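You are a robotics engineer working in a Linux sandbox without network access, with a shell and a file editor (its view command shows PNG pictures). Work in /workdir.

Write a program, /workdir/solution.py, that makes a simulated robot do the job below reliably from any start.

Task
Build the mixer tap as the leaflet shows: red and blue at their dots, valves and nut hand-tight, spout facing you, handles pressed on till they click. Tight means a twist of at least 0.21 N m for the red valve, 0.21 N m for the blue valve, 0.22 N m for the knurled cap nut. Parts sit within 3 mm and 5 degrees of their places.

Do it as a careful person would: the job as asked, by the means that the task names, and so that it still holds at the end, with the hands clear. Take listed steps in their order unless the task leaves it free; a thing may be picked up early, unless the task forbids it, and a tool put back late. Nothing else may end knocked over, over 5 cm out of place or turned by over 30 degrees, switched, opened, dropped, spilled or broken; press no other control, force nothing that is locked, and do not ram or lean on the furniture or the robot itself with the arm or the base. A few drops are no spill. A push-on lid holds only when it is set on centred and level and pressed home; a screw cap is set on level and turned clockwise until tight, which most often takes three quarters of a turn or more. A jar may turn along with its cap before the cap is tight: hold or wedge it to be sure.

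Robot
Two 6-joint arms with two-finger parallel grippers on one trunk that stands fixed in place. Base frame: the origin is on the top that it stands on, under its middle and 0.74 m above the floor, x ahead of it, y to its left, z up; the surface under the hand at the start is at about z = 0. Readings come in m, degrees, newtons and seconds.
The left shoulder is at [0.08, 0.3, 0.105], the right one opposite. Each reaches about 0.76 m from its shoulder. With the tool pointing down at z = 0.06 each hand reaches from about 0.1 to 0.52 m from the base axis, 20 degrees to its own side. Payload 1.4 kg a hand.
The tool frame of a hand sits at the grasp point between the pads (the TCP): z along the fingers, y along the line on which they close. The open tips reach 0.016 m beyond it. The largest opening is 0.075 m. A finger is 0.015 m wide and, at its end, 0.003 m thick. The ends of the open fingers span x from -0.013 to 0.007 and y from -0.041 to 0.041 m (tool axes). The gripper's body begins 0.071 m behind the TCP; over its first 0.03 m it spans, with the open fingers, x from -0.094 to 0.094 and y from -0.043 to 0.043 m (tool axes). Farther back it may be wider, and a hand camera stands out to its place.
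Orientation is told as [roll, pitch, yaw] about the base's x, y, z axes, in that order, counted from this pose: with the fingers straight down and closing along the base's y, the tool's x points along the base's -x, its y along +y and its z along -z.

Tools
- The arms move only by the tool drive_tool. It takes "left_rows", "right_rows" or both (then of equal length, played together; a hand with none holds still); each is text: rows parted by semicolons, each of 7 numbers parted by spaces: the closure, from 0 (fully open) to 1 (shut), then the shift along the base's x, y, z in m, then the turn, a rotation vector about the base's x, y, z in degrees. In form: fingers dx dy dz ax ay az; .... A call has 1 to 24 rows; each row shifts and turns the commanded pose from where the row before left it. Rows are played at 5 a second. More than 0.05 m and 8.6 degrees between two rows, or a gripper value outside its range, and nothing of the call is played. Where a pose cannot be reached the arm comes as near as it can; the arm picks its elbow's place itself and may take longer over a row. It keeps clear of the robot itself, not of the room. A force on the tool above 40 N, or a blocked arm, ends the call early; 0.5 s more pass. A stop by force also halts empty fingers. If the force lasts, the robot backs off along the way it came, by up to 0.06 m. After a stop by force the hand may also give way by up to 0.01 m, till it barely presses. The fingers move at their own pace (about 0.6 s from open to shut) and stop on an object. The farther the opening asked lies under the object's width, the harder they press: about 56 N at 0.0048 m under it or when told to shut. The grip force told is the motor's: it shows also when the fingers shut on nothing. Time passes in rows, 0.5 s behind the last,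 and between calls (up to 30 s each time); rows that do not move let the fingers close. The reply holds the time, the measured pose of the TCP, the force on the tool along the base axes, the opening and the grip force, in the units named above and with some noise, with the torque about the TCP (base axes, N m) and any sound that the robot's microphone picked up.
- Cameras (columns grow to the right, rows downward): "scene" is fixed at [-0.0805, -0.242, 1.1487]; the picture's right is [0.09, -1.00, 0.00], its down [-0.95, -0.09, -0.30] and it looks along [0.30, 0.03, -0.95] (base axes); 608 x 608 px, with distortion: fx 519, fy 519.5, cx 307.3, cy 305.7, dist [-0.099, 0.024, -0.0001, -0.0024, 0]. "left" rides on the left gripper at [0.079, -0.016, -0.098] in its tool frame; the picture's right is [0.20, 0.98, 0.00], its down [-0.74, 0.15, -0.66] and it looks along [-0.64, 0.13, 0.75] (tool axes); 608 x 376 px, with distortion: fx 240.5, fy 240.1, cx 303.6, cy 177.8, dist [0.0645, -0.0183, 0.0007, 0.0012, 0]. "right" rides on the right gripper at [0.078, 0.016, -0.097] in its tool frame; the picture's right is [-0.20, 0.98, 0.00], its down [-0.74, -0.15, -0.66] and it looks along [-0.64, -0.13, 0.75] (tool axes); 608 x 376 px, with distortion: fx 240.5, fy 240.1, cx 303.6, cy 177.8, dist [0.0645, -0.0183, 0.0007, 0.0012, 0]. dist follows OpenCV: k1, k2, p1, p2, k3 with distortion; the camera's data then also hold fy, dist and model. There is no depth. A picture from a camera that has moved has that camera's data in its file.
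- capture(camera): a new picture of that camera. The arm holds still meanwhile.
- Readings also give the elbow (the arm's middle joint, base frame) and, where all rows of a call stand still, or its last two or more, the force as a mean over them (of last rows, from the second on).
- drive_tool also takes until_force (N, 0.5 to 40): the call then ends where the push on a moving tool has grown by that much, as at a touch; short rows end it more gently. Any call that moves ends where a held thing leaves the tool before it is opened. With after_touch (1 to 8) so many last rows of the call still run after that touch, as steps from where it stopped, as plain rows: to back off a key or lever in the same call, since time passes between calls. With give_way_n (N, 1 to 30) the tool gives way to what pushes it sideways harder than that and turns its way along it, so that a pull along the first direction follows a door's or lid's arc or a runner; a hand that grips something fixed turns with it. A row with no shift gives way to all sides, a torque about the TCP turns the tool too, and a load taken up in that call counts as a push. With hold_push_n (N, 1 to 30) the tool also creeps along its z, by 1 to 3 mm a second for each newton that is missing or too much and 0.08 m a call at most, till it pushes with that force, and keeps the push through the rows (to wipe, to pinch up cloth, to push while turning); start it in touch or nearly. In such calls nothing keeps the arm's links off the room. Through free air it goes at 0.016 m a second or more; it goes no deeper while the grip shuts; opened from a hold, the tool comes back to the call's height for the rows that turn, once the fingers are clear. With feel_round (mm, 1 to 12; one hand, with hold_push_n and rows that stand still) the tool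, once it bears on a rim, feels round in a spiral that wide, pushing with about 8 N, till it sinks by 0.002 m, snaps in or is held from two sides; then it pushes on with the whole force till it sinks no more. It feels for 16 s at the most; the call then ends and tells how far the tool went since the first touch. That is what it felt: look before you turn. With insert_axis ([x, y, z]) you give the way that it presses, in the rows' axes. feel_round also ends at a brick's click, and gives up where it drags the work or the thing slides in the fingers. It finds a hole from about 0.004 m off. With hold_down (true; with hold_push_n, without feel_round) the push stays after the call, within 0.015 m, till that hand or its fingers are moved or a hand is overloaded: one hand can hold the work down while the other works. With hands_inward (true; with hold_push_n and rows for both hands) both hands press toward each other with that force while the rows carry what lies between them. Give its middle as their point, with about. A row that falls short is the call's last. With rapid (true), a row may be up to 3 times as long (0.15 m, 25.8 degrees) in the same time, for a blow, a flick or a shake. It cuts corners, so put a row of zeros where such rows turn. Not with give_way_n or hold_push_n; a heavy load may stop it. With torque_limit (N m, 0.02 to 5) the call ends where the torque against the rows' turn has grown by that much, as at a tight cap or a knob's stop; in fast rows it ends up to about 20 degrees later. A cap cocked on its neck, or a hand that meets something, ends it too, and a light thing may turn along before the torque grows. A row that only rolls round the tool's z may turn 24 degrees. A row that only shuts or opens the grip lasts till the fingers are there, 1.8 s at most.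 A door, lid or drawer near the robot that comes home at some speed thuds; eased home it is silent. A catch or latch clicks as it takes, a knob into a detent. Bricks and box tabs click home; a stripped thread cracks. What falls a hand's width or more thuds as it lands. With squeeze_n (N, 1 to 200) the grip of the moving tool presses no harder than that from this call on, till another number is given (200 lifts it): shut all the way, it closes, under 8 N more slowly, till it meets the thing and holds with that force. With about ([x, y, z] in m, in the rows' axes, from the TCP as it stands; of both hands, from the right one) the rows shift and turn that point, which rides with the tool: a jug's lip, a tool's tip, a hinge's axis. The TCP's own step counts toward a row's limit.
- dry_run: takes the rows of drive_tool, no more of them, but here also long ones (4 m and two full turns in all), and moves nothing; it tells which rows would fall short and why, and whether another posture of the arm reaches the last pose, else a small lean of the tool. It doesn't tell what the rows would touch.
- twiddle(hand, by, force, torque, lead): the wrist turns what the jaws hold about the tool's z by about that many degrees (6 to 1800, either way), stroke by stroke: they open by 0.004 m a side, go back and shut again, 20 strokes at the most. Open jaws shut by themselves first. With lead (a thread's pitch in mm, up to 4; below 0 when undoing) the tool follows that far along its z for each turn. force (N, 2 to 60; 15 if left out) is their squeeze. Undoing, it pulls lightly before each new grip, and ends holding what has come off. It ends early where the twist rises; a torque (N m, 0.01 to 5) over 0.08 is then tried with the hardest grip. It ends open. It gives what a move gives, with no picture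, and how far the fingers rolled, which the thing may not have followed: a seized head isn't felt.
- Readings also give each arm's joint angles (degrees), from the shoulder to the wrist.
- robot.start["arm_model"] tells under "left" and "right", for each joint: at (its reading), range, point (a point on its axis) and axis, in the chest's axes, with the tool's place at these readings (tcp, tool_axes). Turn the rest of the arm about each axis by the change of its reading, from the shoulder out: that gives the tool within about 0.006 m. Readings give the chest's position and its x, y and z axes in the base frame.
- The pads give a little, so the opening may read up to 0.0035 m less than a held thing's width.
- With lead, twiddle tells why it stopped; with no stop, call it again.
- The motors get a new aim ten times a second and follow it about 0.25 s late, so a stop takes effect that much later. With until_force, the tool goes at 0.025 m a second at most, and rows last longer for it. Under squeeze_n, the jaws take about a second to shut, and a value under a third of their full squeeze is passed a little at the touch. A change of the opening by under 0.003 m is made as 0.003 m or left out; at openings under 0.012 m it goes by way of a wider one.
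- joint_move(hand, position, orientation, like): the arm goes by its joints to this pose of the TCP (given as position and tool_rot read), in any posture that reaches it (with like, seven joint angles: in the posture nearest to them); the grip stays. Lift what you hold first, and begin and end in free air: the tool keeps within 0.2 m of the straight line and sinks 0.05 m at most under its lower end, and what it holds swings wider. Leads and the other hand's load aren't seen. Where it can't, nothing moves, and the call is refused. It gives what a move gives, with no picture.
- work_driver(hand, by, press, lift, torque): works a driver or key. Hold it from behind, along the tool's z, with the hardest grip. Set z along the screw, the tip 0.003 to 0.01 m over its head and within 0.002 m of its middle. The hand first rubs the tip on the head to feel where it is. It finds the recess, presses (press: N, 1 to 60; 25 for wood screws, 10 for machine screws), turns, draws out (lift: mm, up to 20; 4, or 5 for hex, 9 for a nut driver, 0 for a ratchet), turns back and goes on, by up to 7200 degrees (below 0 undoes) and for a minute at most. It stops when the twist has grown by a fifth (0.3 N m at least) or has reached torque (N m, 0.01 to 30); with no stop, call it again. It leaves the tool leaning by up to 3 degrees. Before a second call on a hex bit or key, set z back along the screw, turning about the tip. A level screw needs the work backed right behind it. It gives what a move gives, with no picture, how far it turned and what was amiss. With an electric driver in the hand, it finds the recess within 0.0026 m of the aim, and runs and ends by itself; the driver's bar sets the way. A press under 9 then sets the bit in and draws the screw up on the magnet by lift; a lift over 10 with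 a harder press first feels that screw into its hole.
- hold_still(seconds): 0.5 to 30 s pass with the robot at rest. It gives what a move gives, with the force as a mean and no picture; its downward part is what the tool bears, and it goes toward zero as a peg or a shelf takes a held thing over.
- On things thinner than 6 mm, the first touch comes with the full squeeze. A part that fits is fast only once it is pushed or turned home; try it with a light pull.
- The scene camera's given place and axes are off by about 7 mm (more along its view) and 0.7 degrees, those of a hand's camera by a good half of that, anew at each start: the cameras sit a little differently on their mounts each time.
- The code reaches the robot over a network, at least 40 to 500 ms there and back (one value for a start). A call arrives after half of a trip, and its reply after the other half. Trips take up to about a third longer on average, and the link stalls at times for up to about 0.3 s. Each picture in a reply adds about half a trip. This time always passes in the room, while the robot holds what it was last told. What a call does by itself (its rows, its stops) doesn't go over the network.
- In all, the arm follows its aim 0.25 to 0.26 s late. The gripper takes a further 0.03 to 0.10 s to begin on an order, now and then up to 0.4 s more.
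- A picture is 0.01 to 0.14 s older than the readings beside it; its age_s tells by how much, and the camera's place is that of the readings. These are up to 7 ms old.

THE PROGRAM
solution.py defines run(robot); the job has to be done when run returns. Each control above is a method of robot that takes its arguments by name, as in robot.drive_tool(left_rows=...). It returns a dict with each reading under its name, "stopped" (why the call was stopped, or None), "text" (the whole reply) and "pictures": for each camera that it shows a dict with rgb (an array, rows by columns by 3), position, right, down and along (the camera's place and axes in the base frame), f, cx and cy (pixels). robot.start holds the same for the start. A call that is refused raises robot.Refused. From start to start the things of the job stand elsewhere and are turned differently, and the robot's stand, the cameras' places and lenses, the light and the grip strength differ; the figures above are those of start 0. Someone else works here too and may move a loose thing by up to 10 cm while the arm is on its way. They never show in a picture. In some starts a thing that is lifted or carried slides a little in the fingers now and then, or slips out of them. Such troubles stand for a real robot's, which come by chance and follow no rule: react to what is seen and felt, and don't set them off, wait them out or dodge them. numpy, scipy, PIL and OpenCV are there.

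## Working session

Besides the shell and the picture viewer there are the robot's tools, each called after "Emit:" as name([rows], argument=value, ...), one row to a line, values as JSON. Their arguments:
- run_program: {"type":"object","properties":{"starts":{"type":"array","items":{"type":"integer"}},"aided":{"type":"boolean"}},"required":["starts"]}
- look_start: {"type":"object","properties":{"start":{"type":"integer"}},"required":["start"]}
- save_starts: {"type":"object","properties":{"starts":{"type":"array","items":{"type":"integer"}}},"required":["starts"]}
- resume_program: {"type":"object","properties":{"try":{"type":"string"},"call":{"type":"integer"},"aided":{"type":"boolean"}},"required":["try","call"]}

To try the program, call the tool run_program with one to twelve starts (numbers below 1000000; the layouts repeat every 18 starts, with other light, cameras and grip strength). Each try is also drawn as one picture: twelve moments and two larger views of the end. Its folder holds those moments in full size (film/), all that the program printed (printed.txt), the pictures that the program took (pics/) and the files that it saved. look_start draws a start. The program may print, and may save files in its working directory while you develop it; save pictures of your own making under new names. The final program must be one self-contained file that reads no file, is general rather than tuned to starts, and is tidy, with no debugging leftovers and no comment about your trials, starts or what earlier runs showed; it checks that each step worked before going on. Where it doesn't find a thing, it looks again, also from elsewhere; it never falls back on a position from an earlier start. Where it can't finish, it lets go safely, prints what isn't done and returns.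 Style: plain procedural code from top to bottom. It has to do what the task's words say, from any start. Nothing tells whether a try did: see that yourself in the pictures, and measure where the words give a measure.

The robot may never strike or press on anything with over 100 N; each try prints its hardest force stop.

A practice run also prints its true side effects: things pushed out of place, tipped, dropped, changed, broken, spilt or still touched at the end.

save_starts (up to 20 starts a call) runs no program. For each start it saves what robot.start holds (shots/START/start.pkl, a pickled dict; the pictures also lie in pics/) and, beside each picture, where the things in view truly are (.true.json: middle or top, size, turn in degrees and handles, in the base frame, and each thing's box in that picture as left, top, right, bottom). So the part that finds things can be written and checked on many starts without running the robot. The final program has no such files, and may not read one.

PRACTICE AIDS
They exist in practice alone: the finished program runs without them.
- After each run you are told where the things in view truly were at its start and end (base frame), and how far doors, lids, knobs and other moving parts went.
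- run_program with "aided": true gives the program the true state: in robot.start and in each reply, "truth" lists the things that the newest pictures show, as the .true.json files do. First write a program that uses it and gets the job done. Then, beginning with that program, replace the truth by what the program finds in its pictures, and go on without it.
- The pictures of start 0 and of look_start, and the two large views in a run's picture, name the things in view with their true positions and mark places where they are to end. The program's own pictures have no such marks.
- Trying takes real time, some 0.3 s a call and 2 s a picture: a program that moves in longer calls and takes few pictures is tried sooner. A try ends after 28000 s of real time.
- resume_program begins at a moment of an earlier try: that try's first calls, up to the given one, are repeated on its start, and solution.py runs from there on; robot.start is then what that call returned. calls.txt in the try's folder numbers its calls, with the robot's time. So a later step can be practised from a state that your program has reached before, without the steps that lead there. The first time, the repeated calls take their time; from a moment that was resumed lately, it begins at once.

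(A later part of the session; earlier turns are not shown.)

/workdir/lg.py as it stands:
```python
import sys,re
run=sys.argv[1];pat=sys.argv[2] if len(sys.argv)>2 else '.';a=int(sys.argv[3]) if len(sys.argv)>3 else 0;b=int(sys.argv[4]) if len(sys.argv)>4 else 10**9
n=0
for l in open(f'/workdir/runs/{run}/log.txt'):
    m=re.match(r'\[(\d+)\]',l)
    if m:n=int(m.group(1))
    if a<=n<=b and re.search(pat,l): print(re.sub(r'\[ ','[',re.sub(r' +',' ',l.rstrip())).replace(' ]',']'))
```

Emit:
run_program(starts=[54,56,57,58,59,60,61,63], aided=true)

```text
start 54: the program ran to its end; ended at 3316 s after 1739 calls; force stops 0; side effects: none; picture: runs/032_start54/film.png
truly, at the start (base frame, m): black sealing washer middle [0.177, -0.08, 0.021], turned -90.0 degrees; valve shroud middle [0.466, -0.595, 0.023], turned -164.0 degrees; small white ring middle [0.312, -0.079, 0.02], turned -90.0 degrees; large white ring middle [0.377, -0.079, 0.02], turned -90.0 degrees; black sealing washer middle [0.177, -0.144, 0.021], turned -90.0 degrees; valve shroud middle [0.074, -0.463, 0.023], turned -50.0 degrees; small white ring middle [0.312, -0.143, 0.02], turned -90.0 degrees; large white ring middle [0.377, -0.143, 0.02], turned -90.0 degrees; swivel spout middle [0.473, -0.322, 0.045], turned -170.0 degrees; red valve middle [0.323, -0.198, 0.016], turned 157.0 degrees; red-capped handle middle [0.351, -0.595, 0.014], turned -111.0 degrees; blue valve middle [0.256, -0.206, 0.016], turned -8.0 degrees; blue-capped handle middle [0.215, -0.669, 0.014], turned 140.0 degrees; knurled cap nut middle [0.258, -0.518, 0.011], turned 77.0 degrees; juicer stand middle [0.348, 0.275, 0.058], turned -90.0 degrees; orange sealing ring middle [0.478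, 0.315, 0.02], turned -90.0 degrees
truly, at the end (base frame, m): black sealing washer middle [0.212, -0.138, 0.013], turned -116.0 degrees; valve shroud middle [0.348, -0.426, 0.086], turned -5.0 degrees; small white ring middle [0.348, -0.274, 0.112], turned -139.0 degrees; large white ring middle [0.349, -0.35, 0.116], turned -132.0 degrees; valve shroud middle [0.348, -0.274, 0.086], turned 110.0 degrees; small white ring middle [0.348, -0.426, 0.112], turned -61.0 degrees; large white ring middle [0.348, -0.35, 0.065], turned -119.0 degrees; swivel spout middle [0.294, -0.351, 0.103], turned -90.0 degrees; red-capped handle middle [0.348, -0.274, 0.128], turned 2.0 degrees; blue-capped handle middle [0.348, -0.426, 0.128], turned 177.0 degrees; knurled cap nut middle [0.348, -0.35, 0.129], turned 84.0 degrees; juicer stand middle [0.348, 0.275, 0.058], turned -90.0 degrees; steel strainer middle [0.238, 0.435, 0.031], turned -90.0 degrees; orange sealing ring middle [0.478, 0.315, 0.02], turned -90.0 degrees; green wiper cage middle [0.248, 0.54, 0.026], turned -90.0 degrees; white thrust washer middle [0.478, 0.24, 0.02], turned -90.0 degrees
lost washer
end ['washer']
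calls 1739 real 3980 cpu 467

start 56: the program ran to its end; ended at 2670 s after 1591 calls; force stops 0; side effects: none; picture: runs/032_start56/film.png
truly, at the start (base frame, m): black sealing washer middle [0.264, 0.015, 0.021], turned -90.0 degrees; valve shroud middle [0.27, -0.444, 0.023], turned 35.0 degrees; small white ring middle [0.399, 0.015, 0.02], turned -90.0 degrees; large white ring middle [0.464, 0.015, 0.02], turned -90.0 degrees; black sealing washer middle [0.264, -0.049, 0.021], turned -90.0 degrees; valve shroud middle [0.427, -0.479, 0.023], turned 150.0 degrees; small white ring middle [0.399, -0.049, 0.02], turned -90.0 degrees; large white ring middle [0.464, -0.049, 0.02], turned -90.0 degrees; swivel spout middle [0.459, -0.318, 0.045], turned 167.0 degrees; red valve middle [0.345, -0.021, 0.026], turned 138.0 degrees; red-capped handle middle [0.182, -0.413, 0.014], turned 89.0 degrees; blue valve middle [0.274, -0.098, 0.016], turned -76.0 degrees; blue-capped handle middle [0.347, -0.552, 0.014], turned 76.0 degrees; knurled cap nut middle [0.087, -0.434, 0.011], turned 7.0 degrees; juicer stand middle [0.348, 0.375, 0.058], turned -90.0 degrees; white thrust washer middle [0.478, 0.34, 0.02], turned -90.0 degrees
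truly, at the end (base frame, m): valve shroud middle [0.349, -0.326, 0.086], turned 160.0 degrees; small white ring middle [0.348, -0.325, 0.112], turned -78.0 degrees; large white ring middle [0.349, -0.25, 0.116], turned -133.0 degrees; valve shroud middle [0.348, -0.174, 0.086], turned -160.0 degrees; large white ring middle [0.348, -0.25, 0.065], turned -109.0 degrees; swivel spout middle [0.294, -0.249, 0.103], turned -91.0 degrees; red-capped handle middle [0.348, -0.174, 0.128], turned -177.0 degrees; blue valve middle [0.348, -0.326, 0.101], turned 127.0 degrees; blue-capped handle middle [0.246, -0.493, 0.022], turned 170.0 degrees; knurled cap nut middle [0.348, -0.25, 0.129], turned 139.0 degrees; juicer stand middle [0.348, 0.375, 0.058], turned -90.0 degrees; white thrust washer middle [0.478, 0.34, 0.02], turned -90.0 degrees; orange sealing ring middle [0.478, 0.415, 0.02], turned -90.0 degrees; blue draining board middle [0.478, 0.3, 0.014], turned -90.0 degrees; crank middle [0.478, 0.229, 0.039], turned -90.0 degrees; steel strainer middle [0.238, 0.535, 0.031], turned -90.0 degrees
lost blue handle
end ['blue handle']
calls 1591 real 3178 cpu 296

start 57: the program ran to its end; ended at 3103 s after 2001 calls; force stops 0; side effects: none; picture: runs/032_start57/film.png
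truly, at the start (base frame, m): black sealing washer middle [0.242, 0.116, 0.021], turned -91.0 degrees; valve shroud middle [0.316, -0.382, 0.023], turned 13.0 degrees; small white ring middle [0.377, 0.114, 0.02], turned -91.0 degrees; large white ring middle [0.442, 0.113, 0.02], turned -91.0 degrees; black sealing washer middle [0.241, 0.052, 0.021], turned -91.0 degrees; small white ring middle [0.376, 0.05, 0.02], turned -91.0 degrees; large white ring middle [0.441, 0.049, 0.02], turned -91.0 degrees; swivel spout middle [0.448, -0.2, 0.045], turned -176.0 degrees; red valve middle [0.309, 0.115, 0.041], turned -91.0 degrees; red-capped handle middle [0.235, -0.188, 0.014], turned 89.0 degrees; blue valve middle [0.429, -0.025, 0.016], turned -161.0 degrees; blue-capped handle middle [0.452, -0.427, 0.014], turned 50.0 degrees; knurled cap nut middle [0.211, -0.35, 0.011], turned 90.0 degrees; clear juice cup middle [0.368, 0.285, 0.026], turned -90.0 degrees; crank middle [0.478, 0.329, 0.039], turned -90.0 degrees; green pulp cup middle [0.368, 0.198, 0.026], turned -90.0 degrees
truly, at the end (base frame, m): black sealing washer middle [0.348, -0.226, 0.084], turned -155.0 degrees; valve shroud middle [0.126, -0.257, 0.023], turned 76.0 degrees; small white ring middle [0.348, -0.226, 0.111], turned -102.0 degrees; large white ring middle [0.349, -0.15, 0.116], turned -94.0 degrees; valve shroud middle [0.349, -0.075, 0.086], turned 177.0 degrees; small white ring middle [0.348, -0.074, 0.112], turned -104.0 degrees; large white ring middle [0.348, -0.15, 0.065], turned -81.0 degrees; swivel spout middle [0.293, -0.148, 0.103], turned -93.0 degrees; red-capped handle middle [0.348, -0.074, 0.128], turned 1.0 degrees; blue valve middle [0.348, -0.226,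 0.101], turned 147.0 degrees; blue-capped handle middle [0.348, -0.226, 0.128], turned 91.0 degrees; knurled cap nut middle [0.348, -0.15, 0.129], turned -122.0 degrees; clear juice cup middle [0.368, 0.285, 0.026], turned -90.0 degrees; juicer stand middle [0.348, 0.475, 0.058], turned -90.0 degrees; brown auger middle [0.253, 0.29, 0.048], turned -90.0 degrees; crank middle [0.478, 0.329, 0.039], turned -90.0 degrees
lost shroud
end ['shroud']
calls 2001 real 4164 cpu 838

start 58: the program ran to its end; ended at 1289 s after 835 calls; force stops 0; side effects: mx shroud1 is still touched; picture: runs/032_start58/film.png
truly, at the start (base frame, m): black sealing washer middle [0.26, 0.122, 0.021], turned -91.0 degrees; valve shroud middle [0.176, -0.354, 0.023], turned 92.0 degrees; small white ring middle [0.395, 0.119, 0.02], turned -91.0 degrees; large white ring middle [0.46, 0.117, 0.02], turned -91.0 degrees; black sealing washer middle [0.259, 0.058, 0.021], turned -91.0 degrees; valve shroud middle [0.258, -0.364, 0.023], turned -134.0 degrees; small white ring middle [0.394, 0.055, 0.02], turned -91.0 degrees; large white ring middle [0.459, 0.053, 0.02], turned -91.0 degrees; swivel spout middle [0.458, -0.244, 0.045], turned -178.0 degrees; red valve middle [0.327, 0.12, 0.041], turned -91.0 degrees; red-capped handle middle [0.273, -0.222, 0.014], turned 36.0 degrees; blue valve middle [0.431, -0.025, 0.016], turned -160.0 degrees; blue-capped handle middle [0.348, -0.344, 0.014], turned 144.0 degrees; knurled cap nut middle [0.255, -0.135, 0.011], turned 129.0 degrees; clear juice cup middle [0.368, 0.285, 0.026], turned -90.0 degrees; crank middle [0.478, 0.329, 0.039], turned -90.0 degrees
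truly, at the end (base frame, m): black sealing washer middle [0.349, -0.226, 0.084], turned -143.0 degrees; valve shroud middle [0.348, -0.074, 0.086], turned -167.0 degrees; small white ring middle [0.395, 0.119, 0.02], turned -91.0 degrees; large white ring middle [0.46, 0.117, 0.02], turned -91.0 degrees; black sealing washer middle [0.319, 0.024, 0.012], turned -135.0 degrees; valve shroud middle [0.332, -0.209, 0.19], turned 86.0 degrees; small white ring middle [0.394, 0.055, 0.02], turned -91.0 degrees; large white ring middle [0.458, 0.053, 0.02], turned -91.0 degrees; swivel spout middle [0.458, -0.244, 0.045], turned -178.0 degrees; red valve middle [0.348, -0.074, 0.101], turned -85.0 degrees; red-capped handle middle [0.273, -0.222, 0.014], turned 36.0 degrees; blue valve middle [0.348, -0.226, 0.101], turned -180.0 degrees; blue-capped handle middle [0.348, -0.344, 0.014], turned 144.0 degrees; knurled cap nut middle [0.225, -0.05, 0.011], turned 98.0 degrees; juicer stand middle [0.348, 0.475, 0.058], turned -90.0 degrees; clear juice cup middle [0.368, 0.285, 0.026], turned -90.0 degrees
lost washer
lost shroud
Traceback (most recent call last):
  File "solution.py", line 2346, in body
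    try: persist(fit_part,job)
         ~~~~~~~^^^^^^^^^^^^^^
  File "solution.py", line 2338, in persist
    raise Failed("it went wrong too often")
<run_path>.Failed: it went wrong too often

During handling of the above exception, another exception occurred:

Traceback (most recent call last):
  File "solution.py", line 2293, in dev_run
    try: body(spy)
         ~~~~^^^^^
  File "solution.py", line 2350, in body
    free_hand()
    ~~~~~~~~~^^
  File "solution.py", line 1762, in free_hand
    put_away()
    ~~~~~~~~^^
  File "solution.py", line 1748, in put_away
    raise Failed("there is no place to put the %s down" % item.kind.name)
<run_path>.Failed: there is no place to put the shroud down

calls 835 real 1878 cpu 205

start 59: the program ran to its end; ended at 2212 s after 1514 calls; force stops 0; side effects: none; picture: runs/032_start59/film.png
truly, at the start (base frame, m): black sealing washer middle [0.258, 0.022, 0.021], turned -90.0 degrees; valve shroud middle [0.278, -0.28, 0.023], turned -153.0 degrees; small white ring middle [0.393, 0.022, 0.02], turned -90.0 degrees; large white ring middle [0.458, 0.022, 0.02], turned -90.0 degrees; black sealing washer middle [0.258, -0.042, 0.021], turned -90.0 degrees; valve shroud middle [0.189, -0.559, 0.023], turned -125.0 degrees; small white ring middle [0.393, -0.042, 0.02], turned -90.0 degrees; large white ring middle [0.458, -0.042, 0.02], turned -90.0 degrees; swivel spout middle [0.464, -0.339, 0.045], turned -171.0 degrees; red valve middle [0.313, 0.07, 0.016], turned 91.0 degrees; red-capped handle middle [0.261, -0.403, 0.014], turned 79.0 degrees; blue valve middle [0.362, -0.097, 0.016], turned -20.0 degrees; blue-capped handle middle [0.268, -0.483, 0.014], turned 106.0 degrees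; juicer stand middle [0.348, 0.375, 0.058], turned -90.0 degrees; white thrust washer middle [0.478, 0.34, 0.02], turned -90.0 degrees; crank middle [0.478, 0.229, 0.039], turned -90.0 degrees
truly, at the end (base frame, m): black sealing washer middle [0.331, -0.079, 0.01], turned -119.0 degrees; valve shroud middle [0.348, -0.175, 0.086], turned -105.0 degrees; small white ring middle [0.348, -0.326, 0.111], turned -112.0 degrees; large white ring middle [0.348, -0.25, 0.116], turned -112.0 degrees; valve shroud middle [0.145, -0.15, 0.022], turned 89.0 degrees; small white ring middle [0.348, -0.174, 0.112], turned -38.0 degrees; large white ring middle [0.348, -0.25, 0.065], turned -100.0 degrees; swivel spout middle [0.294, -0.248, 0.103], turned -93.0 degrees; red-capped handle middle [0.348, -0.174, 0.128], turned 94.0 degrees; blue valve middle [0.348, -0.326, 0.101], turned -117.0 degrees; blue-capped handle middle [0.348, -0.326, 0.128], turned -179.0 degrees; knurled cap nut middle [0.348, -0.25, 0.129], turned -110.0 degrees; juicer stand middle [0.348, 0.375, 0.058], turned -90.0 degrees; white thrust washer middle [0.478, 0.34, 0.02], turned -90.0 degrees; orange sealing ring middle [0.478, 0.415, 0.02], turned -90.0 degrees; blue draining board middle [0.478, 0.3, 0.014], turned -90.0 degrees
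lost shroud
end ['shroud']
calls 1514 real 3025 cpu 380

start 60: the program ran to its end; ended at 2204 s after 1559 calls; force stops 0; side effects: none; picture: runs/032_start60/film.png
truly, at the start (base frame, m): black sealing washer middle [0.258, 0.022, 0.021], turned -90.0 degrees; valve shroud middle [0.222, -0.406, 0.023], turned -24.0 degrees; small white ring middle [0.393, 0.022, 0.02], turned -90.0 degrees; large white ring middle [0.458, 0.022, 0.02], turned -90.0 degrees; black sealing washer middle [0.258, -0.042, 0.021], turned -90.0 degrees; valve shroud middle [0.237, -0.184, 0.023], turned 123.0 degrees; small white ring middle [0.393, -0.042, 0.02], turned -90.0 degrees; large white ring middle [0.458, -0.042, 0.02], turned -90.0 degrees; swivel spout middle [0.48, -0.305, 0.045], turned -177.0 degrees; red valve middle [0.322, -0.099, 0.016], turned -34.0 degrees; red-capped handle middle [0.34, -0.445, 0.014], turned -132.0 degrees; blue valve middle [0.429, -0.119, 0.016], turned 150.0 degrees; knurled cap nut middle [0.151, -0.365, 0.011], turned -101.0 degrees; juicer stand middle [0.348, 0.375, 0.058], turned -90.0 degrees; white thrust washer middle [0.478, 0.34, 0.02], turned -90.0 degrees; crank middle [0.478, 0.229, 0.039], turned -90.0 degrees
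truly, at the end (base frame, m): black sealing washer middle [0.359, -0.092, 0.003], turned 164.0 degrees; valve shroud middle [0.348, -0.174, 0.086], turned -23.0 degrees; small white ring middle [0.348, -0.326, 0.112], turned -160.0 degrees; large white ring middle [0.348, -0.25, 0.065], turned -118.0 degrees; valve shroud middle [0.348, -0.326, 0.086], turned -20.0 degrees; small white ring middle [0.348, -0.174, 0.112], turned -110.0 degrees; large white ring middle [0.349, -0.25, 0.116], turned -170.0 degrees; swivel spout middle [0.294, -0.249, 0.103], turned -92.0 degrees; red-capped handle middle [0.348, -0.174, 0.128], turned -88.0 degrees; blue-capped handle middle [0.348, -0.326, 0.128], turned 1.0 degrees; knurled cap nut middle [0.348, -0.25, 0.129], turned -30.0 degrees; juicer stand middle [0.348, 0.375, 0.058], turned -90.0 degrees; white thrust washer middle [0.478, 0.34, 0.02], turned -90.0 degrees; orange sealing ring middle [0.478, 0.415, 0.02], turned -90.0 degrees; blue draining board middle [0.478, 0.3, 0.014], turned -90.0 degrees; crank middle [0.478, 0.229, 0.039], turned -90.0 degrees
lost washer
end ['washer']
calls 1559 real 3083 cpu 527

start 61: the program ran to its end; ended at 927 s after 612 calls; force stops 0; side effects: none; picture: runs/032_start61/film.png
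truly, at the start (base frame, m): black sealing washer middle [0.222, 0.101, 0.021], turned -94.0 degrees; valve shroud middle [0.523, -0.432, 0.023], turned 132.0 degrees; small white ring middle [0.356, 0.091, 0.02], turned -94.0 degrees; large white ring middle [0.421, 0.086, 0.02], turned -94.0 degrees; black sealing washer middle [0.217, 0.037, 0.021], turned -94.0 degrees; valve shroud middle [0.201, -0.251, 0.023], turned 112.0 degrees; small white ring middle [0.352, 0.027, 0.02], turned -94.0 degrees; large white ring middle [0.416, 0.022, 0.02], turned -94.0 degrees; swivel spout middle [0.435, -0.228, 0.045], turned 176.0 degrees; red valve middle [0.28, 0.146, 0.016], turned 179.0 degrees; red-capped handle middle [0.413, -0.376, 0.014], turned 52.0 degrees; blue valve middle [0.292, 0.062, 0.025], turned -27.0 degrees; blue-capped handle middle [0.253, -0.445, 0.014], turned -106.0 degrees; knurled cap nut middle [0.241, -0.368, 0.011], turned 92.0 degrees; clear juice cup middle [0.368, 0.285, 0.026], turned -90.0 degrees; crank middle [0.478, 0.329, 0.039], turned -90.0 degrees
truly, at the end (base frame, m): black sealing washer middle [0.232, -0.071, 0.003], turned -106.0 degrees; valve shroud middle [0.523, -0.432, 0.023], turned 132.0 degrees; small white ring middle [0.356, 0.091, 0.02], turned -94.0 degrees; large white ring middle [0.421, 0.086, 0.02], turned -94.0 degrees; black sealing washer middle [0.293, -0.016, 0.003], turned -105.0 degrees; small white ring middle [0.352, 0.027, 0.02], turned -94.0 degrees; large white ring middle [0.416, 0.022, 0.02], turned -94.0 degrees; swivel spout middle [0.435, -0.228, 0.045], turned 176.0 degrees; red valve middle [0.225, -0.152, 0.016], turned -125.0 degrees; red-capped handle middle [0.413, -0.376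, 0.014], turned 52.0 degrees; blue valve middle [0.291, 0.062, 0.025], turned -29.0 degrees; blue-capped handle middle [0.253, -0.445, 0.014], turned -106.0 degrees; knurled cap nut middle [0.241, -0.368, 0.011], turned 92.0 degrees; juicer stand middle [0.348, 0.475, 0.058], turned -90.0 degrees; clear juice cup middle [0.368, 0.285, 0.026], turned -90.0 degrees; brown auger middle [0.253, 0.29, 0.048], turned -90.0 degrees
lost washer
lost washer
end ['washer', 'washer']
calls 612 real 1228 cpu 155

start 63: the program ran to its end; ended at 3537 s after 1839 calls; force stops 0; side effects: none; picture: runs/032_start63/film.png
truly, at the start (base frame, m): black sealing washer middle [0.214, 0.164, 0.021], turned -88.0 degrees; valve shroud middle [0.176, -0.259, 0.023], turned 141.0 degrees; small white ring middle [0.349, 0.168, 0.02], turned -88.0 degrees; large white ring middle [0.413, 0.17, 0.02], turned -88.0 degrees; black sealing washer middle [0.216, 0.1, 0.021], turned -88.0 degrees; valve shroud middle [0.426, -0.314, 0.023], turned 57.0 degrees; small white ring middle [0.35, 0.104, 0.02], turned -88.0 degrees; large white ring middle [0.415, 0.106, 0.02], turned -88.0 degrees; swivel spout middle [0.418, -0.123, 0.045], turned 177.0 degrees; red valve middle [0.3, 0.12, 0.025], turned 87.0 degrees; red-capped handle middle [0.348, -0.303, 0.014], turned 106.0 degrees; blue valve middle [0.331, 0.059, 0.016], turned -123.0 degrees; blue-capped handle middle [0.251, -0.379, 0.014], turned -167.0 degrees; knurled cap nut middle [0.205, -0.132, 0.011], turned -93.0 degrees; crank middle [0.428, 0.379, 0.039], turned -90.0 degrees; green pusher middle [0.428, 0.245, 0.016], turned -90.0 degrees
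truly, at the end (base frame, m): valve shroud middle [0.298, -0.176, 0.086], turned 77.0 degrees; small white ring middle [0.298, -0.176, 0.112], turned -38.0 degrees; large white ring middle [0.298, -0.1, 0.116], turned -114.0 degrees; black sealing washer middle [0.236, 0.076, 0.013], turned -101.0 degrees; valve shroud middle [0.299, -0.024, 0.086], turned 119.0 degrees; small white ring middle [0.297, -0.024, 0.112], turned -119.0 degrees; large white ring middle [0.298, -0.101, 0.065], turned -97.0 degrees; swivel spout middle [0.243, -0.099, 0.103], turned -91.0 degrees; red valve middle [0.298, -0.024, 0.101], turned 158.0 degrees; red-capped handle middle [0.378, -0.34, 0.022], turned 178.0 degrees; blue valve middle [0.298, -0.176, 0.101], turned -106.0 degrees; blue-capped handle middle [0.251, -0.379, 0.014], turned -167.0 degrees; knurled cap nut middle [0.298, -0.1, 0.129], turned -136.0 degrees; crank middle [0.428, 0.379, 0.039], turned -90.0 degrees; clear juice cup middle [0.318, 0.335, 0.026], turned -90.0 degrees; green pulp cup middle [0.318, 0.248, 0.026], turned -90.0 degrees
lost washer
lost red handle
end ['washer', 'red handle']
calls 1839 real 4263 cpu 789
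```

```bash
cd /workdir; python lg.py 032_start61 'STEP|DROPPED|TROUBLE|found|polished|TRUE|take |inspect|gripped|hold |UNREC' 60 330 | cut -c1-170 | head -60
```

```text
[61] inspect red valve 0.54 0.54 0.82 1.0 [0. 0.2 -0.24 1.44 -1.58 0.26]
[64] inspect red valve 0.51 0.51 0.73 1.0 [-0. -0.26 0.12 0.53 0.21 0.45]
[70] gripped 6.7 55.0 [-1.3 -0.06 10.09]
[72] hold red valve 0.63 0.83 0.0 [0.36 3.87 0.32 2.81 0.06 -1.95] 6.7 bank -0.48
[75] hold red valve 0.64 0.77 0 [0.02 0.26 0.01 0.09 -0. -0.19] 6.7 bank -0.5
[95] === STEP 0 washer
[97] take washer lean 10 cost 1.8 [0. 0. 2.5] 34 3.5 5.5 slack 0 [62.86 24.09 95.41 51.9 88.06 7.71]
[100] inspect washer 0.79 0.79 0.86 0.89 [-0.03 0.03 -0. 0.01 -0. 0.79]
[102] inspect washer 0.79 0.79 0.88 0.87 [-0.01 -0.01 0. 0.14 -0.84 0.2]
[106] gripped 33.6 4.4 [0.93 0.27 10.97]
[108] hold washer 0.94 0.99 0.0 [0.19 0.99 -0.2 -0.34 0.04 0.33] 33.6 bank 0.2
[109] DROPPED washer row 5 of 11 at [-20.76 90.28 137.91]
[111] TROUBLE the washer slipped out of the fingers
[144] polished 2.57 [-2.18 1.36 -5.13 -57.29 133.32 -0.02]
[144] found washer 0.79 [-2.18 1.36 -5.13 -57.29 133.32 -0.02]
[144] TRUE [-58. 134. 3.] est-true [0.71 -0.68 -0.5] tilt 0 yaw -106.0
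[146] take washer lean 10 cost 1.92 [0. 0. 2.5] 34 3.5 5.5 slack 0 [66.35 37.44 74.49 59.32 86.91 1.31]
[149] inspect washer 0.82 0.82 0.84 0.89 [-0.03 0. -0.01 -0.51 0.17 0.86]
[151] inspect washer 0.77 0.77 0.81 0.87 [-0.04 0.02 -0.01 0.04 -0.11 0.33]
[154] gripped 32.5 7.0 [1.36 0.83 11.02]
[156] hold washer 0.93 1.0 0.0 [0.03 -1.72 -0.03 -1.54 -0.07 0.06] 32.5 bank -0.03
[158] hold washer 0.82 0.95 0.0 [-0.22 0.12 0.21 -0.02 0.02 -0.21] 32.5 bank -0.33
[160] hold washer 0.66 0.8 0.0 [0.34 -0.37 -0.34 0.09 0.08 -0.21] 32.5 bank 0.15
[167] hold washer 0.69 0.77 0 [0.99 0.02 -0.98 0.17 0.22 -0.52] 32.5 bank 1.54
[174] hold washer 0.64 0.75 0.0 [-0.95 3.14 1.01 -0.11 -0.09 -0.37] 32.5 bank 0.16
[184] hold washer 0.63 0.75 0 [-0.26 1.38 0.29 -0.22 -0.04 -0.22] 32.5 bank -0.23
[191] hold washer 0.62 0.75 0 [0.34 -3.54 -0.36 0.66 0.35 0.61] 32.5 bank 0.26
[200] hold washer 0.74 0.8 0.0 [-0.49 -7.12 0.46 1.17 -0.23 -0.53] 32.5 bank -0.42
[209] hold washer 0.6 0.67 0.0 [1.51 3.9 -1.22 -0.72 0.19 0.93] 32.5 bank 1.52
[216] hold washer 0.74 0.87 0 [-0.99 -1.63 0.85 -1.25 -0.33 -0.48] 32.8 bank 0.22
[223] hold washer 0.72 0.8 0.0 [0.39 -2.43 -0.33 0.2 0.04 0.09] 32.8 bank 0.72
[234] hold washer 0.65 0.85 0 [-0.31 0.54 0.25 -0.1 -0.03 -0.3] 32.8 bank 0.33
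[242] hold washer 0.61 0.67 0 [-0.05 0.36 0.04 -0.04 -0.08 -0.1] 32.8 bank 0.26
[253] hold washer 0.61 0.69 0 [-0.14 -0. 0.11 -0. 0.06 -0.31] 32.8 bank 0.09
[259] TROUBLE the washer did not go into its place
[309] polished 0.55 [-0.37 -0.41 -15.19 -118. 80.31 -0.88]
[309] found washer 0.9 [-0.37 -0.41 -15.19 -118. 80.31 -0.88]
[309] TRUE [-119. 81. 3.] est-true [1. -0.69 -0.5] tilt 0 yaw -110.0
[311] take washer lean 10 cost 6.76 [0. 0. 2.5] 34 0 5.5 slack 0 [51.39 8. 120.35 43.34 87.06 1.52]
[314] inspect washer 0.92 0.92 0.99 1.0 [0.04 -0.03 -0.01 -0.31 0.22 0.64]
[316] inspect washer 0.91 0.91 1.0 1.0 [0.01 -0.03 -0.02 0.62 -0.52 0.4]
[323] gripped 19.7 5.2 [0.4 0.42 12.96]
[324] TROUBLE the fingers did not shut on the washer as they should
[328] take washer lean 10 cost 5.94 [0. 0. 2.5] 34 0 5.5 slack 0 [50.45 7.82 120.29 43.89 90.38 20.32]
```

```bash
cd /workdir; python lg.py 032_start61 'HELD|peck|settle|lower|stopped' 156 200 | cut -c1-150 | head -40; echo; python lg.py 032_start61 'TROUBLE|found|TRUE|take |gripped|UNREC|DROPP|settle|lower' 311 470 | cut -c1-150 | head -50
```

```text
[158] HELD est-true [0.86 0.78 -0.29] along ray 1.0 tilt 0.3 true 1
[159] settle [0.67 1.02 1.17] [-0.7, 0.0, -0.1]
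[160] HELD est-true [-0.16 -0.31 -0.11] along ray -0.1 tilt 0.9 true 1
[161] settle [0.84 -0.07 0.91] [1.1, 0.1, 0.7]
[162] settle [0.08 -0.21 -0.76] [0.7, 0.1, 0.2]
[162] peck 0.0 0.0 [0.09 -0.21 2.24]
[163] lower 3.0 2.43 [-0.5, 0.6, 0.9]
[164] lower 6.0 3.62 [0.5, 1.5, 3.0]
[165] lower 9.0 3.8 [2.9, 1.4, 5.5]
[165] pecked [0.03 0.1 -1.57] inside -2.1
[167] HELD est-true [-0.16 0.32 -0.27] along ray 0.2 tilt 1.4 true 2
[168] settle [-0.47 0.22 0.41] [-3.1, -1.3, -2.0]
[168] peck 1.0 0.5 [0.53 0.71 3.41]
[169] lower 3.0 1.26 [-2.2, -0.9, -0.3]
[170] lower 6.0 3.84 [2.3, -0.2, 1.6]
[171] lower 9.0 4.04 [0.5, 1.0, 3.7]
[172] lower 12.0 5.02 [1.6, 2.4, 5.2]
[172] pecked [1.65 1.26 -1.62] inside -2.1
[174] HELD est-true [-0.28 0.15 -0.1] along ray -0.0 tilt 3.4 true 6
[175] settle [-0. -1.32 -1.74] [1.9, 2.0, 0.6]
[176] settle [-1.26 -0.87 -1.8] [-0.1, -0.5, -0.2]
[177] settle [1. 0.52 1.6] [-0.5, -0.4, -1.0]
[178] settle [0.91 1.35 1.5] [0.1, 0.6, 0.0]
[179] settle [-0.47 -0.42 -0.9] [0.8, -0.1, 0.4]
[179] peck -0.5 -0.5 [-0.97 -0.92 2.1]
[180] lower 3.0 1.99 [-1.9, -1.1, -0.5]
[181] lower 6.0 2.78 [0.4, 0.3, 1.8]
[182] lower 9.0 3.22 [-0.5, -0.3, 2.5]
[182] pecked [0.14 -0.96 -1.13] inside -2.1
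[184] HELD est-true [0.11 -0.64 0.1] along ray -0.2 tilt 1.6 true 2
[185] settle [1.25 0.63 -0.9] [3.7, 1.7, 1.1]
[186] settle [0.25 -0.31 -0.19] [1.7, 0.7, 1.0]
[186] peck -1.0 -0.5 [-0.75 -0.81 2.81]
[187] lower 3.0 2.59 [1.6, 1.6, 0.0]
[188] lower 6.0 3.49 [1.6, 0.1, 2.5]
[189] lower 9.0 3.57 [2.6, 1.2, 3.8]
[189] pecked [-0.69 0.13 -0.77] inside -2.1
[191] HELD est-true [-0.33 -0.23 -0.78] along ray 0.2 tilt 3.4 true 1
[192] settle [0.71 0.16 5.14] [-2.1, -2.5, -1.9]
[193] settle [0.21 0.74 -0.41] [0.1, 0.6, 0.2]

[311] take washer lean 10 cost 6.76 [0. 0. 2.5] 34 0 5.5 slack 0 [51.39 8. 120.35 43.34 87.06 1.52]
[315] settle [0.68 0.39 1.12] [0.6, 1.0, 1.7]
[317] settle [0.07 0.3 -0.09] [-1.4, -0.6, -0.3]
[318] settle [-0.51 -0.3 -0.27] [0.2, -0.2, 0.9]
[319] lower 2.0 1.7 [-0.5, -0.3, 2.2]
[320] lower 3.6 1.8 [-0.1, 0.5, 2.0]
[321] lower 5.11 1.89 [0.2, -0.2, 2.6]
[322] lower 6.51 1.89 [0.2, -0.1, 5.1]
[323] gripped 19.7 5.2 [0.4 0.42 12.96]
[324] TROUBLE the fingers did not shut on the washer as they should
[328] take washer lean 10 cost 5.94 [0. 0. 2.5] 34 0 5.5 slack 0 [50.45 7.82 120.29 43.89 90.38 20.32]
[332] settle [-0.3 -0.6 0.68] [0.1, 0.4, 1.5]
[334] settle [1.38 -0.42 0.03] [0.5, 1.4, 1.4]
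[335] settle [0.53 -0.61 -0.62] [0.6, 0.3, 0.8]
[336] lower 2.0 1.2 [-0.8, -0.3, 0.3]
[337] lower 4.0 1.7 [-0.1, -0.7, 4.2]
[338] lower 5.6 1.71 [0.0, -0.8, 3.6]
[339] lower 7.19 1.8 [0.5, -0.6, 5.9]
[340] gripped 20.6 4.7 [1.04 0.82 12.6]
[341] TROUBLE the fingers did not shut on the washer as they should
[375] found washer 0.91 [0.52 2.16 -21.88 -115.09 78.46 -0.51]
[375] TRUE [-115. 79. 3.] est-true [-0.09 -0.54 -0.5] tilt 0 yaw -104.0
[377] take washer lean 10 cost 6.81 [0. 0. 2.5] 34 0 5.5 slack 0 [51.72 8.03 120.26 44.37 83.2 -21.17]
[381] settle [1.03 0.83 2.97] [0.1, 0.8, 0.1]
[383] settle [-0.31 -0.37 -1.11] [0.4, 0.0, 1.2]
[384] settle [-0.74 -0.18 -0.91] [-1.2, -2.3, -0.7]
[385] settle [-0.48 0.34 0.18] [0.0, -0.3, -0.8]
[386] lower 2.0 0.86 [-1.2, -1.2, 0.6]
[387] lower 4.0 1.35 [0.7, -0.3, 0.1]
[388] lower 5.95 1.85 [-0.3, -0.2, 3.4]
[389] gripped 19.7 5.4 [2.4 0.3 13.1]
[390] TROUBLE the fingers did not shut on the washer as they should
[390] UNRECOVERED washer [('washer', array([-116., 79., 3.]), -106.0, 0, array([0., 5.])), ('washer', array([-58., 134., 3.]), -106.0, 0, array([0., 5
[392] take washer lean 5 cost 8.69 [0. 0. 2.5] 34 0 5.5 slack 0 [52. 27.37 94.45 56.04 84.18 -37.94]
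[396] settle [0.41 0.91 -0.33] [-0.8, -0.6, 1.0]
[398] settle [-0.76 -0.29 -1.93] [-0.8, 1.0, -0.1]
[399] settle [-0.76 -0.08 -0.3] [0.6, -0.7, 0.2]
[400] lower 2.0 0.45 [0.4, 0.7, 0.6]
[401] lower 4.0 2.13 [-1.2, 0.3, 0.6]
[402] gripped 18.8 6.4 [1.1 1.03 12.53]
[403] TROUBLE the fingers did not shut on the washer as they should
[406] take washer lean 10 cost 9.74 [0. 0. 2.5] 34 0 5.5 slack 0 [50.51 23.83 98.97 54.3 78.53 -59.17]
[410] settle [-0.46 0.97 0.95] [-0.8, 0.4, 0.7]
[412] settle [0.17 -0.25 0.64] [-1.1, -0.7, 0.6]
[413] settle [-0.6 0.3 5.48] [0.0, 2.0, 5.3]
[414] settle [0.25 0.1 4.91] [-0.5, -0.5, 6.5]
[415] settle [0.18 0.24 4.75] [-0.2, -0.4, 10.8]
[416] settle [-0.2 0.13 4.05] [-1.7, -2.6, 11.9]
[417] settle [-0.28 0.25 3.87] [-2.2, -1.2, 14.4]
[418] settle [-0.09 0.2 3.74] [-2.4, -2.4, 15.5]
```

```bash
cd /workdir; for r in runs/03[012]_start*; do awk -v R=${r:5:3}${r: -2} '/take (washer|small ring|large ring)/{t=$0; z=($0 ~ /, 0\) / || $0 ~ /\] [0-9.]+ 0 /); l=""} /  lower/{l=$3" "$4} /gripped/{ if(z){split(t,a," "); match(t,/take [a-z ]+ lean -?[0-9]+/); print R, a[1], substr(t,RSTART+5,RLENGTH-5), "| lower",l,"|",$0}; z=0}' $r/log.txt; done | cut -c1-130
```

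```text
03156 [669] small ring lean 15 | lower 6.0 0.81 | [682] gripped 19.9 8.3 [ 2.66  0.07 14.72]
03156 [723] small ring lean 15 | lower 6.0 0.11 | [737] gripped 19.9 10.5 [ 1.29 -0.68 15.89]
03158 [840] small ring lean 25 | lower 6.0 0.2 | [855] gripped 21.1 15.6 [ 3.22 -0.15 15.65]
03160 [411] washer lean 5 | lower  | [570] gripped 6.8 60.0 [ 0.1  -1.03 10.87]
03160 [1285] small ring lean 15 | lower 6.0 0.29 | [1298] gripped 19.8 14.4 [ 1.69  0.84 15.38]
03160 [1455] large ring lean 15 | lower 6.0 0.51 | [1467] gripped 35.6 11.6 [ 2.14 -0.38 15.26]
03160 [1507] large ring lean 15 | lower 6.0 0.2 | [1518] gripped 36.9 14.4 [ 2.83  0.34 15.2 ]
03162 [267] washer lean 5 | lower 6.0 1.17 | [282] gripped 27.8 8.8 [ 0.47  0.34 12.85]
03162 [400] washer lean 5 | lower 2.0 1.91 | [412] gripped 21.1 4.0 [ 0.94 -0.7  12.58]
03162 [962] small ring lean -10 | lower 4.0 -0.23 | [977] gripped 20.5 14.6 [-0.76  0.37 16.16]
03163 [217] washer lean 10 | lower 6.0 0.2 | [229] gripped 32.8 8.2 [ 2.45  0.4  14.62]
03163 [843] small ring lean 25 | lower 6.0 0.2 | [859] gripped 21.0 14.4 [ 3.6  -0.01 14.72]
03164 [734] small ring lean 10 | lower 6.0 0.21 | [745] gripped 21.2 8.9 [ 1.52 -0.59 15.07]
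03165 [1218] small ring lean 20 | lower 4.0 -0.36 | [1231] gripped 21.1 15.9 [ 3.13  0.11 16.17]
03254 [281] washer lean -15 | lower 3.6 3.09 | [292] gripped 19.6 5.3 [-0.42 -0.48 11.93]
03254 [445] washer lean 5 | lower 6.0 1.33 | [459] gripped 20.0 4.8 [ 2.81 -1.97 13.15]
03254 [1007] small ring lean 15 | lower 6.0 0.7 | [1018] gripped 21.1 15.4 [ 2.55 -0.11 14.32]
03256 [832] small ring lean 15 | lower 6.0 0.6 | [843] gripped 20.6 10.8 [ 1.24  0.17 14.35]
03256 [885] small ring lean 15 | lower 6.0 1.2 | [897] gripped 19.9 13.0 [ 2.36 -1.17 14.22]
03257 [1433] small ring lean 20 | lower 6.0 0.4 | [1444] gripped 19.6 13.3 [ 2.   -0.52 14.62]
03257 [1656] large ring lean 15 | lower 6.0 0.69 | [1668] gripped 35.7 9.4 [ 1.11  0.43 14.84]
03259 [182] washer lean -25 | lower 3.63 2.38 | [192] gripped 21.3 4.3 [-2.13  0.17 12.23]
03259 [196] washer lean -25 | lower 6.0 0.31 | [209] gripped 19.0 6.3 [-1.59 -0.18 13.93]
03259 [974] small ring lean 15 | lower 4.0 -0.2 | [984] gripped 20.5 13.2 [ 0.92 -0.52 15.85]
03260 [183] washer lean 15 | lower 6.0 0.28 | [202] gripped 0.0 21.0 [ 3.11 -0.28 17.18]
03260 [286] washer lean -10 | lower 6.0 0.81 | [302] gripped 21.1 3.9 [ 0.39  0.12 16.05]
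03260 [1162] large ring lean 15 | lower 6.0 0.26 | [1174] gripped 35.6 14.0 [ 2.38 -0.41 14.82]
03260 [1224] large ring lean 45 | lower 2.0 2.6 | [1235] gripped 36.1 13.8 [ 2.04  0.26 12.28]
03261 [311] washer lean 10 | lower 6.51 1.89 | [323] gripped 19.7 5.2 [ 0.4   0.42 12.96]
03261 [328] washer lean 10 | lower 7.19 1.8 | [340] gripped 20.6 4.7 [ 1.04  0.82 12.6 ]
03261 [377] washer lean 10 | lower 5.95 1.85 | [389] gripped 19.7 5.4 [ 2.4  0.3 13.1]
03261 [392] washer lean 5 | lower 4.0 2.13 | [402] gripped 18.8 6.4 [ 1.1   1.03 12.53]
03261 [424] washer lean 5 | lower 4.0 3.51 | [434] gripped 21.5 3.6 [ 0.99 -0.13 11.88]
03261 [513] washer lean 0 | lower 2.0 1.9 | [523] gripped 19.4 5.8 [ 0.36 -0.04 13.59]
03263 [328] washer lean 5 | lower 3.69 2.0 | [338] gripped 20.2 4.4 [-0.53  0.36 13.89]
03263 [1004] small ring lean 5 | lower 4.0 -0.02 | [1017] gripped 20.4 13.0 [ 1.52  0.85 15.85]
03263 [1266] large ring lean 15 | lower 6.0 0.76 | [1279] gripped 35.8 9.9 [ 0.45 -0.16 14.1 ]
```

```bash
cd /workdir; cat sp.py; diff <(sed -n '/^def grasp(/,/^def pose_costs/p' src_031/g_plan.py) <(sed -n '/^def grasp(/,/^def pose_costs/p' src/g_plan.py); diff <(sed -n '/^def take(/,/^def placing/p' src_031/h_handle.py) <(sed -n '/^def take(/,/^def placing/p' src/h_handle.py) | cut -c1-170
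```

```text
# sp.py: RUN:first:last:x,y,z ...  closest views of a place
exec(open('/workdir/off.py').read())
ims=[];lab=[];n=int(os.environ.get('N',3));half=int(os.environ.get('H',70))
for arg in sys.argv[1:]:
    run,a,b,p=arg.split(':');run=run if '_' in run else '031_start'+run;p=np.array(eval(p),float);restore(run,'det');C=calls(run)
    vs=[load_view(run,k,C) for k in shots(C) if int(a)<=k<=int(b)]
    vs=sorted((v for v in vs if is_free(v,project(v,p))),key=lambda v:length(origin(v.eye)-p))[:n]
    for v in vs: ims.append(overlay(v,[],p,half,170/half));lab.append('%s %d'%(run[-2:],v.call))
mont(ims,n if n>2 else 4,'v/a.png',lab)
1,5c1,4
< def grasp(grip, lean):
<     """The pose of the tool in the frame of the part that it holds."""
<     level, _, reach = grip
<     corner = 0.5 + 2.5 * np.clip(lean / 30, -1, 1) * (reach <= 4 and level < 3)
<     return shift([0, 0, level]) @ attitude(0, lean) @ shift([-corner, 0, reach - FINGER_TIP])
---
> def grasp(grip, lean, heading=0):
>     """The pose of the tool in the frame of the part that it holds; a ring lies at the tips' lower corner."""
>     corner = 0.5 + 2.5 * np.clip(lean / 30, -1, 1) * (grip.reach <= 4 and grip.point[2] < 3)
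>     return grip.frame @ attitude(heading, lean) @ shift([-corner, 0, grip.reach - FINGER_TIP])
8c7
< def pose_costs(poses, rise, opening, blocks):
---
> def pose_costs(poses, rise, opening, blocks, slack=0):
3c3
<     item, (level, width, reach) = plan.item, plan.grip
---
>     item = plan.item
5,7c5,8
<     point = carry(hold, level * UP)
<     top = max(b[7] for b in blocks_of(item)[:1 if item.kind.symmetry == 1 else None])
<     note("take", item.kind.name, "lean", plan.lean, "cost", plan.cost, plan.grip, plan.gap, joints_for(plan.pick))  #D
---
>     point, blocks = carry(hold, plan.grip.point), blocks_of(item)
>     top = max(b[7] for b, gap in zip(blocks, distances(carry(item.pose, plan.grip.point), blocks))
>               if gap < 0 or item.kind.symmetry != 1)
>     note("take", item.kind.name, "lean", plan.lean, "cost", plan.cost, plan.grip.point, plan.grip.width, plan.grip.reach, plan.gap, 'slack', S.slack, joints_for(plan.pi
9c10
<     set_opening(width + 2 * plan.gap)
---
>     set_opening(plan.grip.width + 2 * plan.gap)
17c18
<     if not reach:
---
>     if not plan.grip.reach:
```

```bash
cd /workdir; sed -n '322,324p' runs/032_start61/calls.txt | cut -c1-250; cat > solution.py <<'EOF'
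import cv2,numpy as np
def run(robot):
    ims=[]
    def go(w,dz=0,tag='',**k):
        r=robot.drive_tool(right_rows='%.4f 0 0 %.4f 0 0 0;%.4f 0 0 0 0 0 0'%(1-w/75,dz/1e3,1-w/75),**k)
        p=robot.capture(camera='right')['pictures']['right']['rgb']
        im=cv2.resize(np.ascontiguousarray(p[110:270,200:420,::-1]),None,fx=1.8,fy=1.8);cv2.putText(im,'%s ask %.0f is %.1f F %.1f'%(tag,w,r['right_opening']*1e3,r['right_gripper_force']),(4,16),0,0.55,(0,255,255),2);ims.append(im)
        print(tag,w,r['right_opening'],r['right_gripper_force'],r['right_position'],r['right_force'])
    go(45)
    for w in (36,32,29,25,20): go(w)
    go(45);go(0,0,'sq5',squeeze_n=5);go(45,0,squeeze_n=200);go(31);go(31,10,'up');go(31,20,'up')
    cv2.imwrite('m.png',np.vstack([np.hstack(ims[i:i+4]) for i in range(0,12,4)]))
EOF
```

```text
322 456.1 s drive_tool
323 458.7 s drive_tool
324 459.8 s drive_tool
```

Emit:
resume_program(try="032_start61", call=322)

```text
start 61: the program ran to its end; ended at 477 s after 24 calls; force stops 0; side effects: none; picture: runs/033_start61/film.png
truly, at the start (base frame, m): black sealing washer middle [0.222, 0.101, 0.021], turned -94.0 degrees; valve shroud middle [0.523, -0.432, 0.023], turned 132.0 degrees; small white ring middle [0.356, 0.091, 0.02], turned -94.0 degrees; large white ring middle [0.421, 0.086, 0.02], turned -94.0 degrees; black sealing washer middle [0.217, 0.037, 0.021], turned -94.0 degrees; valve shroud middle [0.201, -0.251, 0.023], turned 112.0 degrees; small white ring middle [0.352, 0.027, 0.02], turned -94.0 degrees; large white ring middle [0.416, 0.022, 0.02], turned -94.0 degrees; swivel spout middle [0.435, -0.228, 0.045], turned 176.0 degrees; red valve middle [0.28, 0.146, 0.016], turned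 179.0 degrees; red-capped handle middle [0.413, -0.376, 0.014], turned 52.0 degrees; blue valve middle [0.292, 0.062, 0.025], turned -27.0 degrees; blue-capped handle middle [0.253, -0.445, 0.014], turned -106.0 degrees; knurled cap nut middle [0.241, -0.368, 0.011], turned 92.0 degrees; clear juice cup middle [0.368, 0.285, 0.026], turned -90.0 degrees; crank middle [0.478, 0.329, 0.039], turned -90.0 degrees
truly, at the end (base frame, m): black sealing washer middle [0.232, -0.074, 0.003], turned -110.0 degrees; valve shroud middle [0.523, -0.432, 0.023], turned 132.0 degrees; small white ring middle [0.356, 0.091, 0.02], turned -94.0 degrees; large white ring middle [0.421, 0.086, 0.02], turned -94.0 degrees; black sealing washer middle [0.29, -0.016, 0.003], turned -106.0 degrees; valve shroud middle [0.201, -0.251, 0.023], turned 112.0 degrees; small white ring middle [0.352, 0.027, 0.02], turned -94.0 degrees; large white ring middle [0.416, 0.022, 0.02], turned -94.0 degrees; swivel spout middle [0.435, -0.228, 0.045], turned 176.0 degrees; red valve middle [0.225, -0.152, 0.016], turned -125.0 degrees; red-capped handle middle [0.413, -0.376, 0.014], turned 52.0 degrees; blue valve middle [0.291, 0.062, 0.025], turned -29.0 degrees; blue-capped handle middle [0.253, -0.445, 0.014], turned -106.0 degrees; knurled cap nut middle [0.241, -0.368, 0.011], turned 92.0 degrees; grey parts board middle [0.319, 0.062, 0.011], turned -94.0 degrees; juicer stand middle [0.348, 0.475, 0.058], turned -90.0 degrees
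 45 0.0447 0.1 [0.2258, -0.078, 0.0165] [0.6, 0.1, 4.8]
 36 0.0357 1.4 [0.2245, -0.077, 0.0162] [-0.3, -0.4, 4.7]
 32 0.0319 1.0 [0.2251, -0.0775, 0.0164] [-0.9, 0.0, 3.1]
 29 0.0293 0.2 [0.2282, -0.0789, 0.0166] [0.9, -1.0, 3.9]
 25 0.0246 1.1 [0.2286, -0.0782, 0.0163] [0.5, 0.6, 3.2]
 20 0.0209 3.6 [0.2284, -0.0781, 0.0162] [0.2, -0.5, 4.1]
 45 0.0447 0.1 [0.2345, -0.0823, 0.017] [1.9, -1.5, 3.4]
sq5 0 0.0188 6.3 [0.229, -0.0779, 0.0163] [1.2, -1.0, 4.5]
 45 0.0447 0.1 [0.2368, -0.0837, 0.017] [2.8, -1.6, 4.0]
 31 0.0304 0.1 [0.2335, -0.0809, 0.0165] [1.1, -1.8, 3.8]
up 31 0.0307 0.4 [0.2271, -0.0823, 0.0181] [0.2, -0.2, -0.6]
up 31 0.0307 0.0 [0.2275, -0.0811, 0.0383] [0.1, 0.2, 0.2]
```

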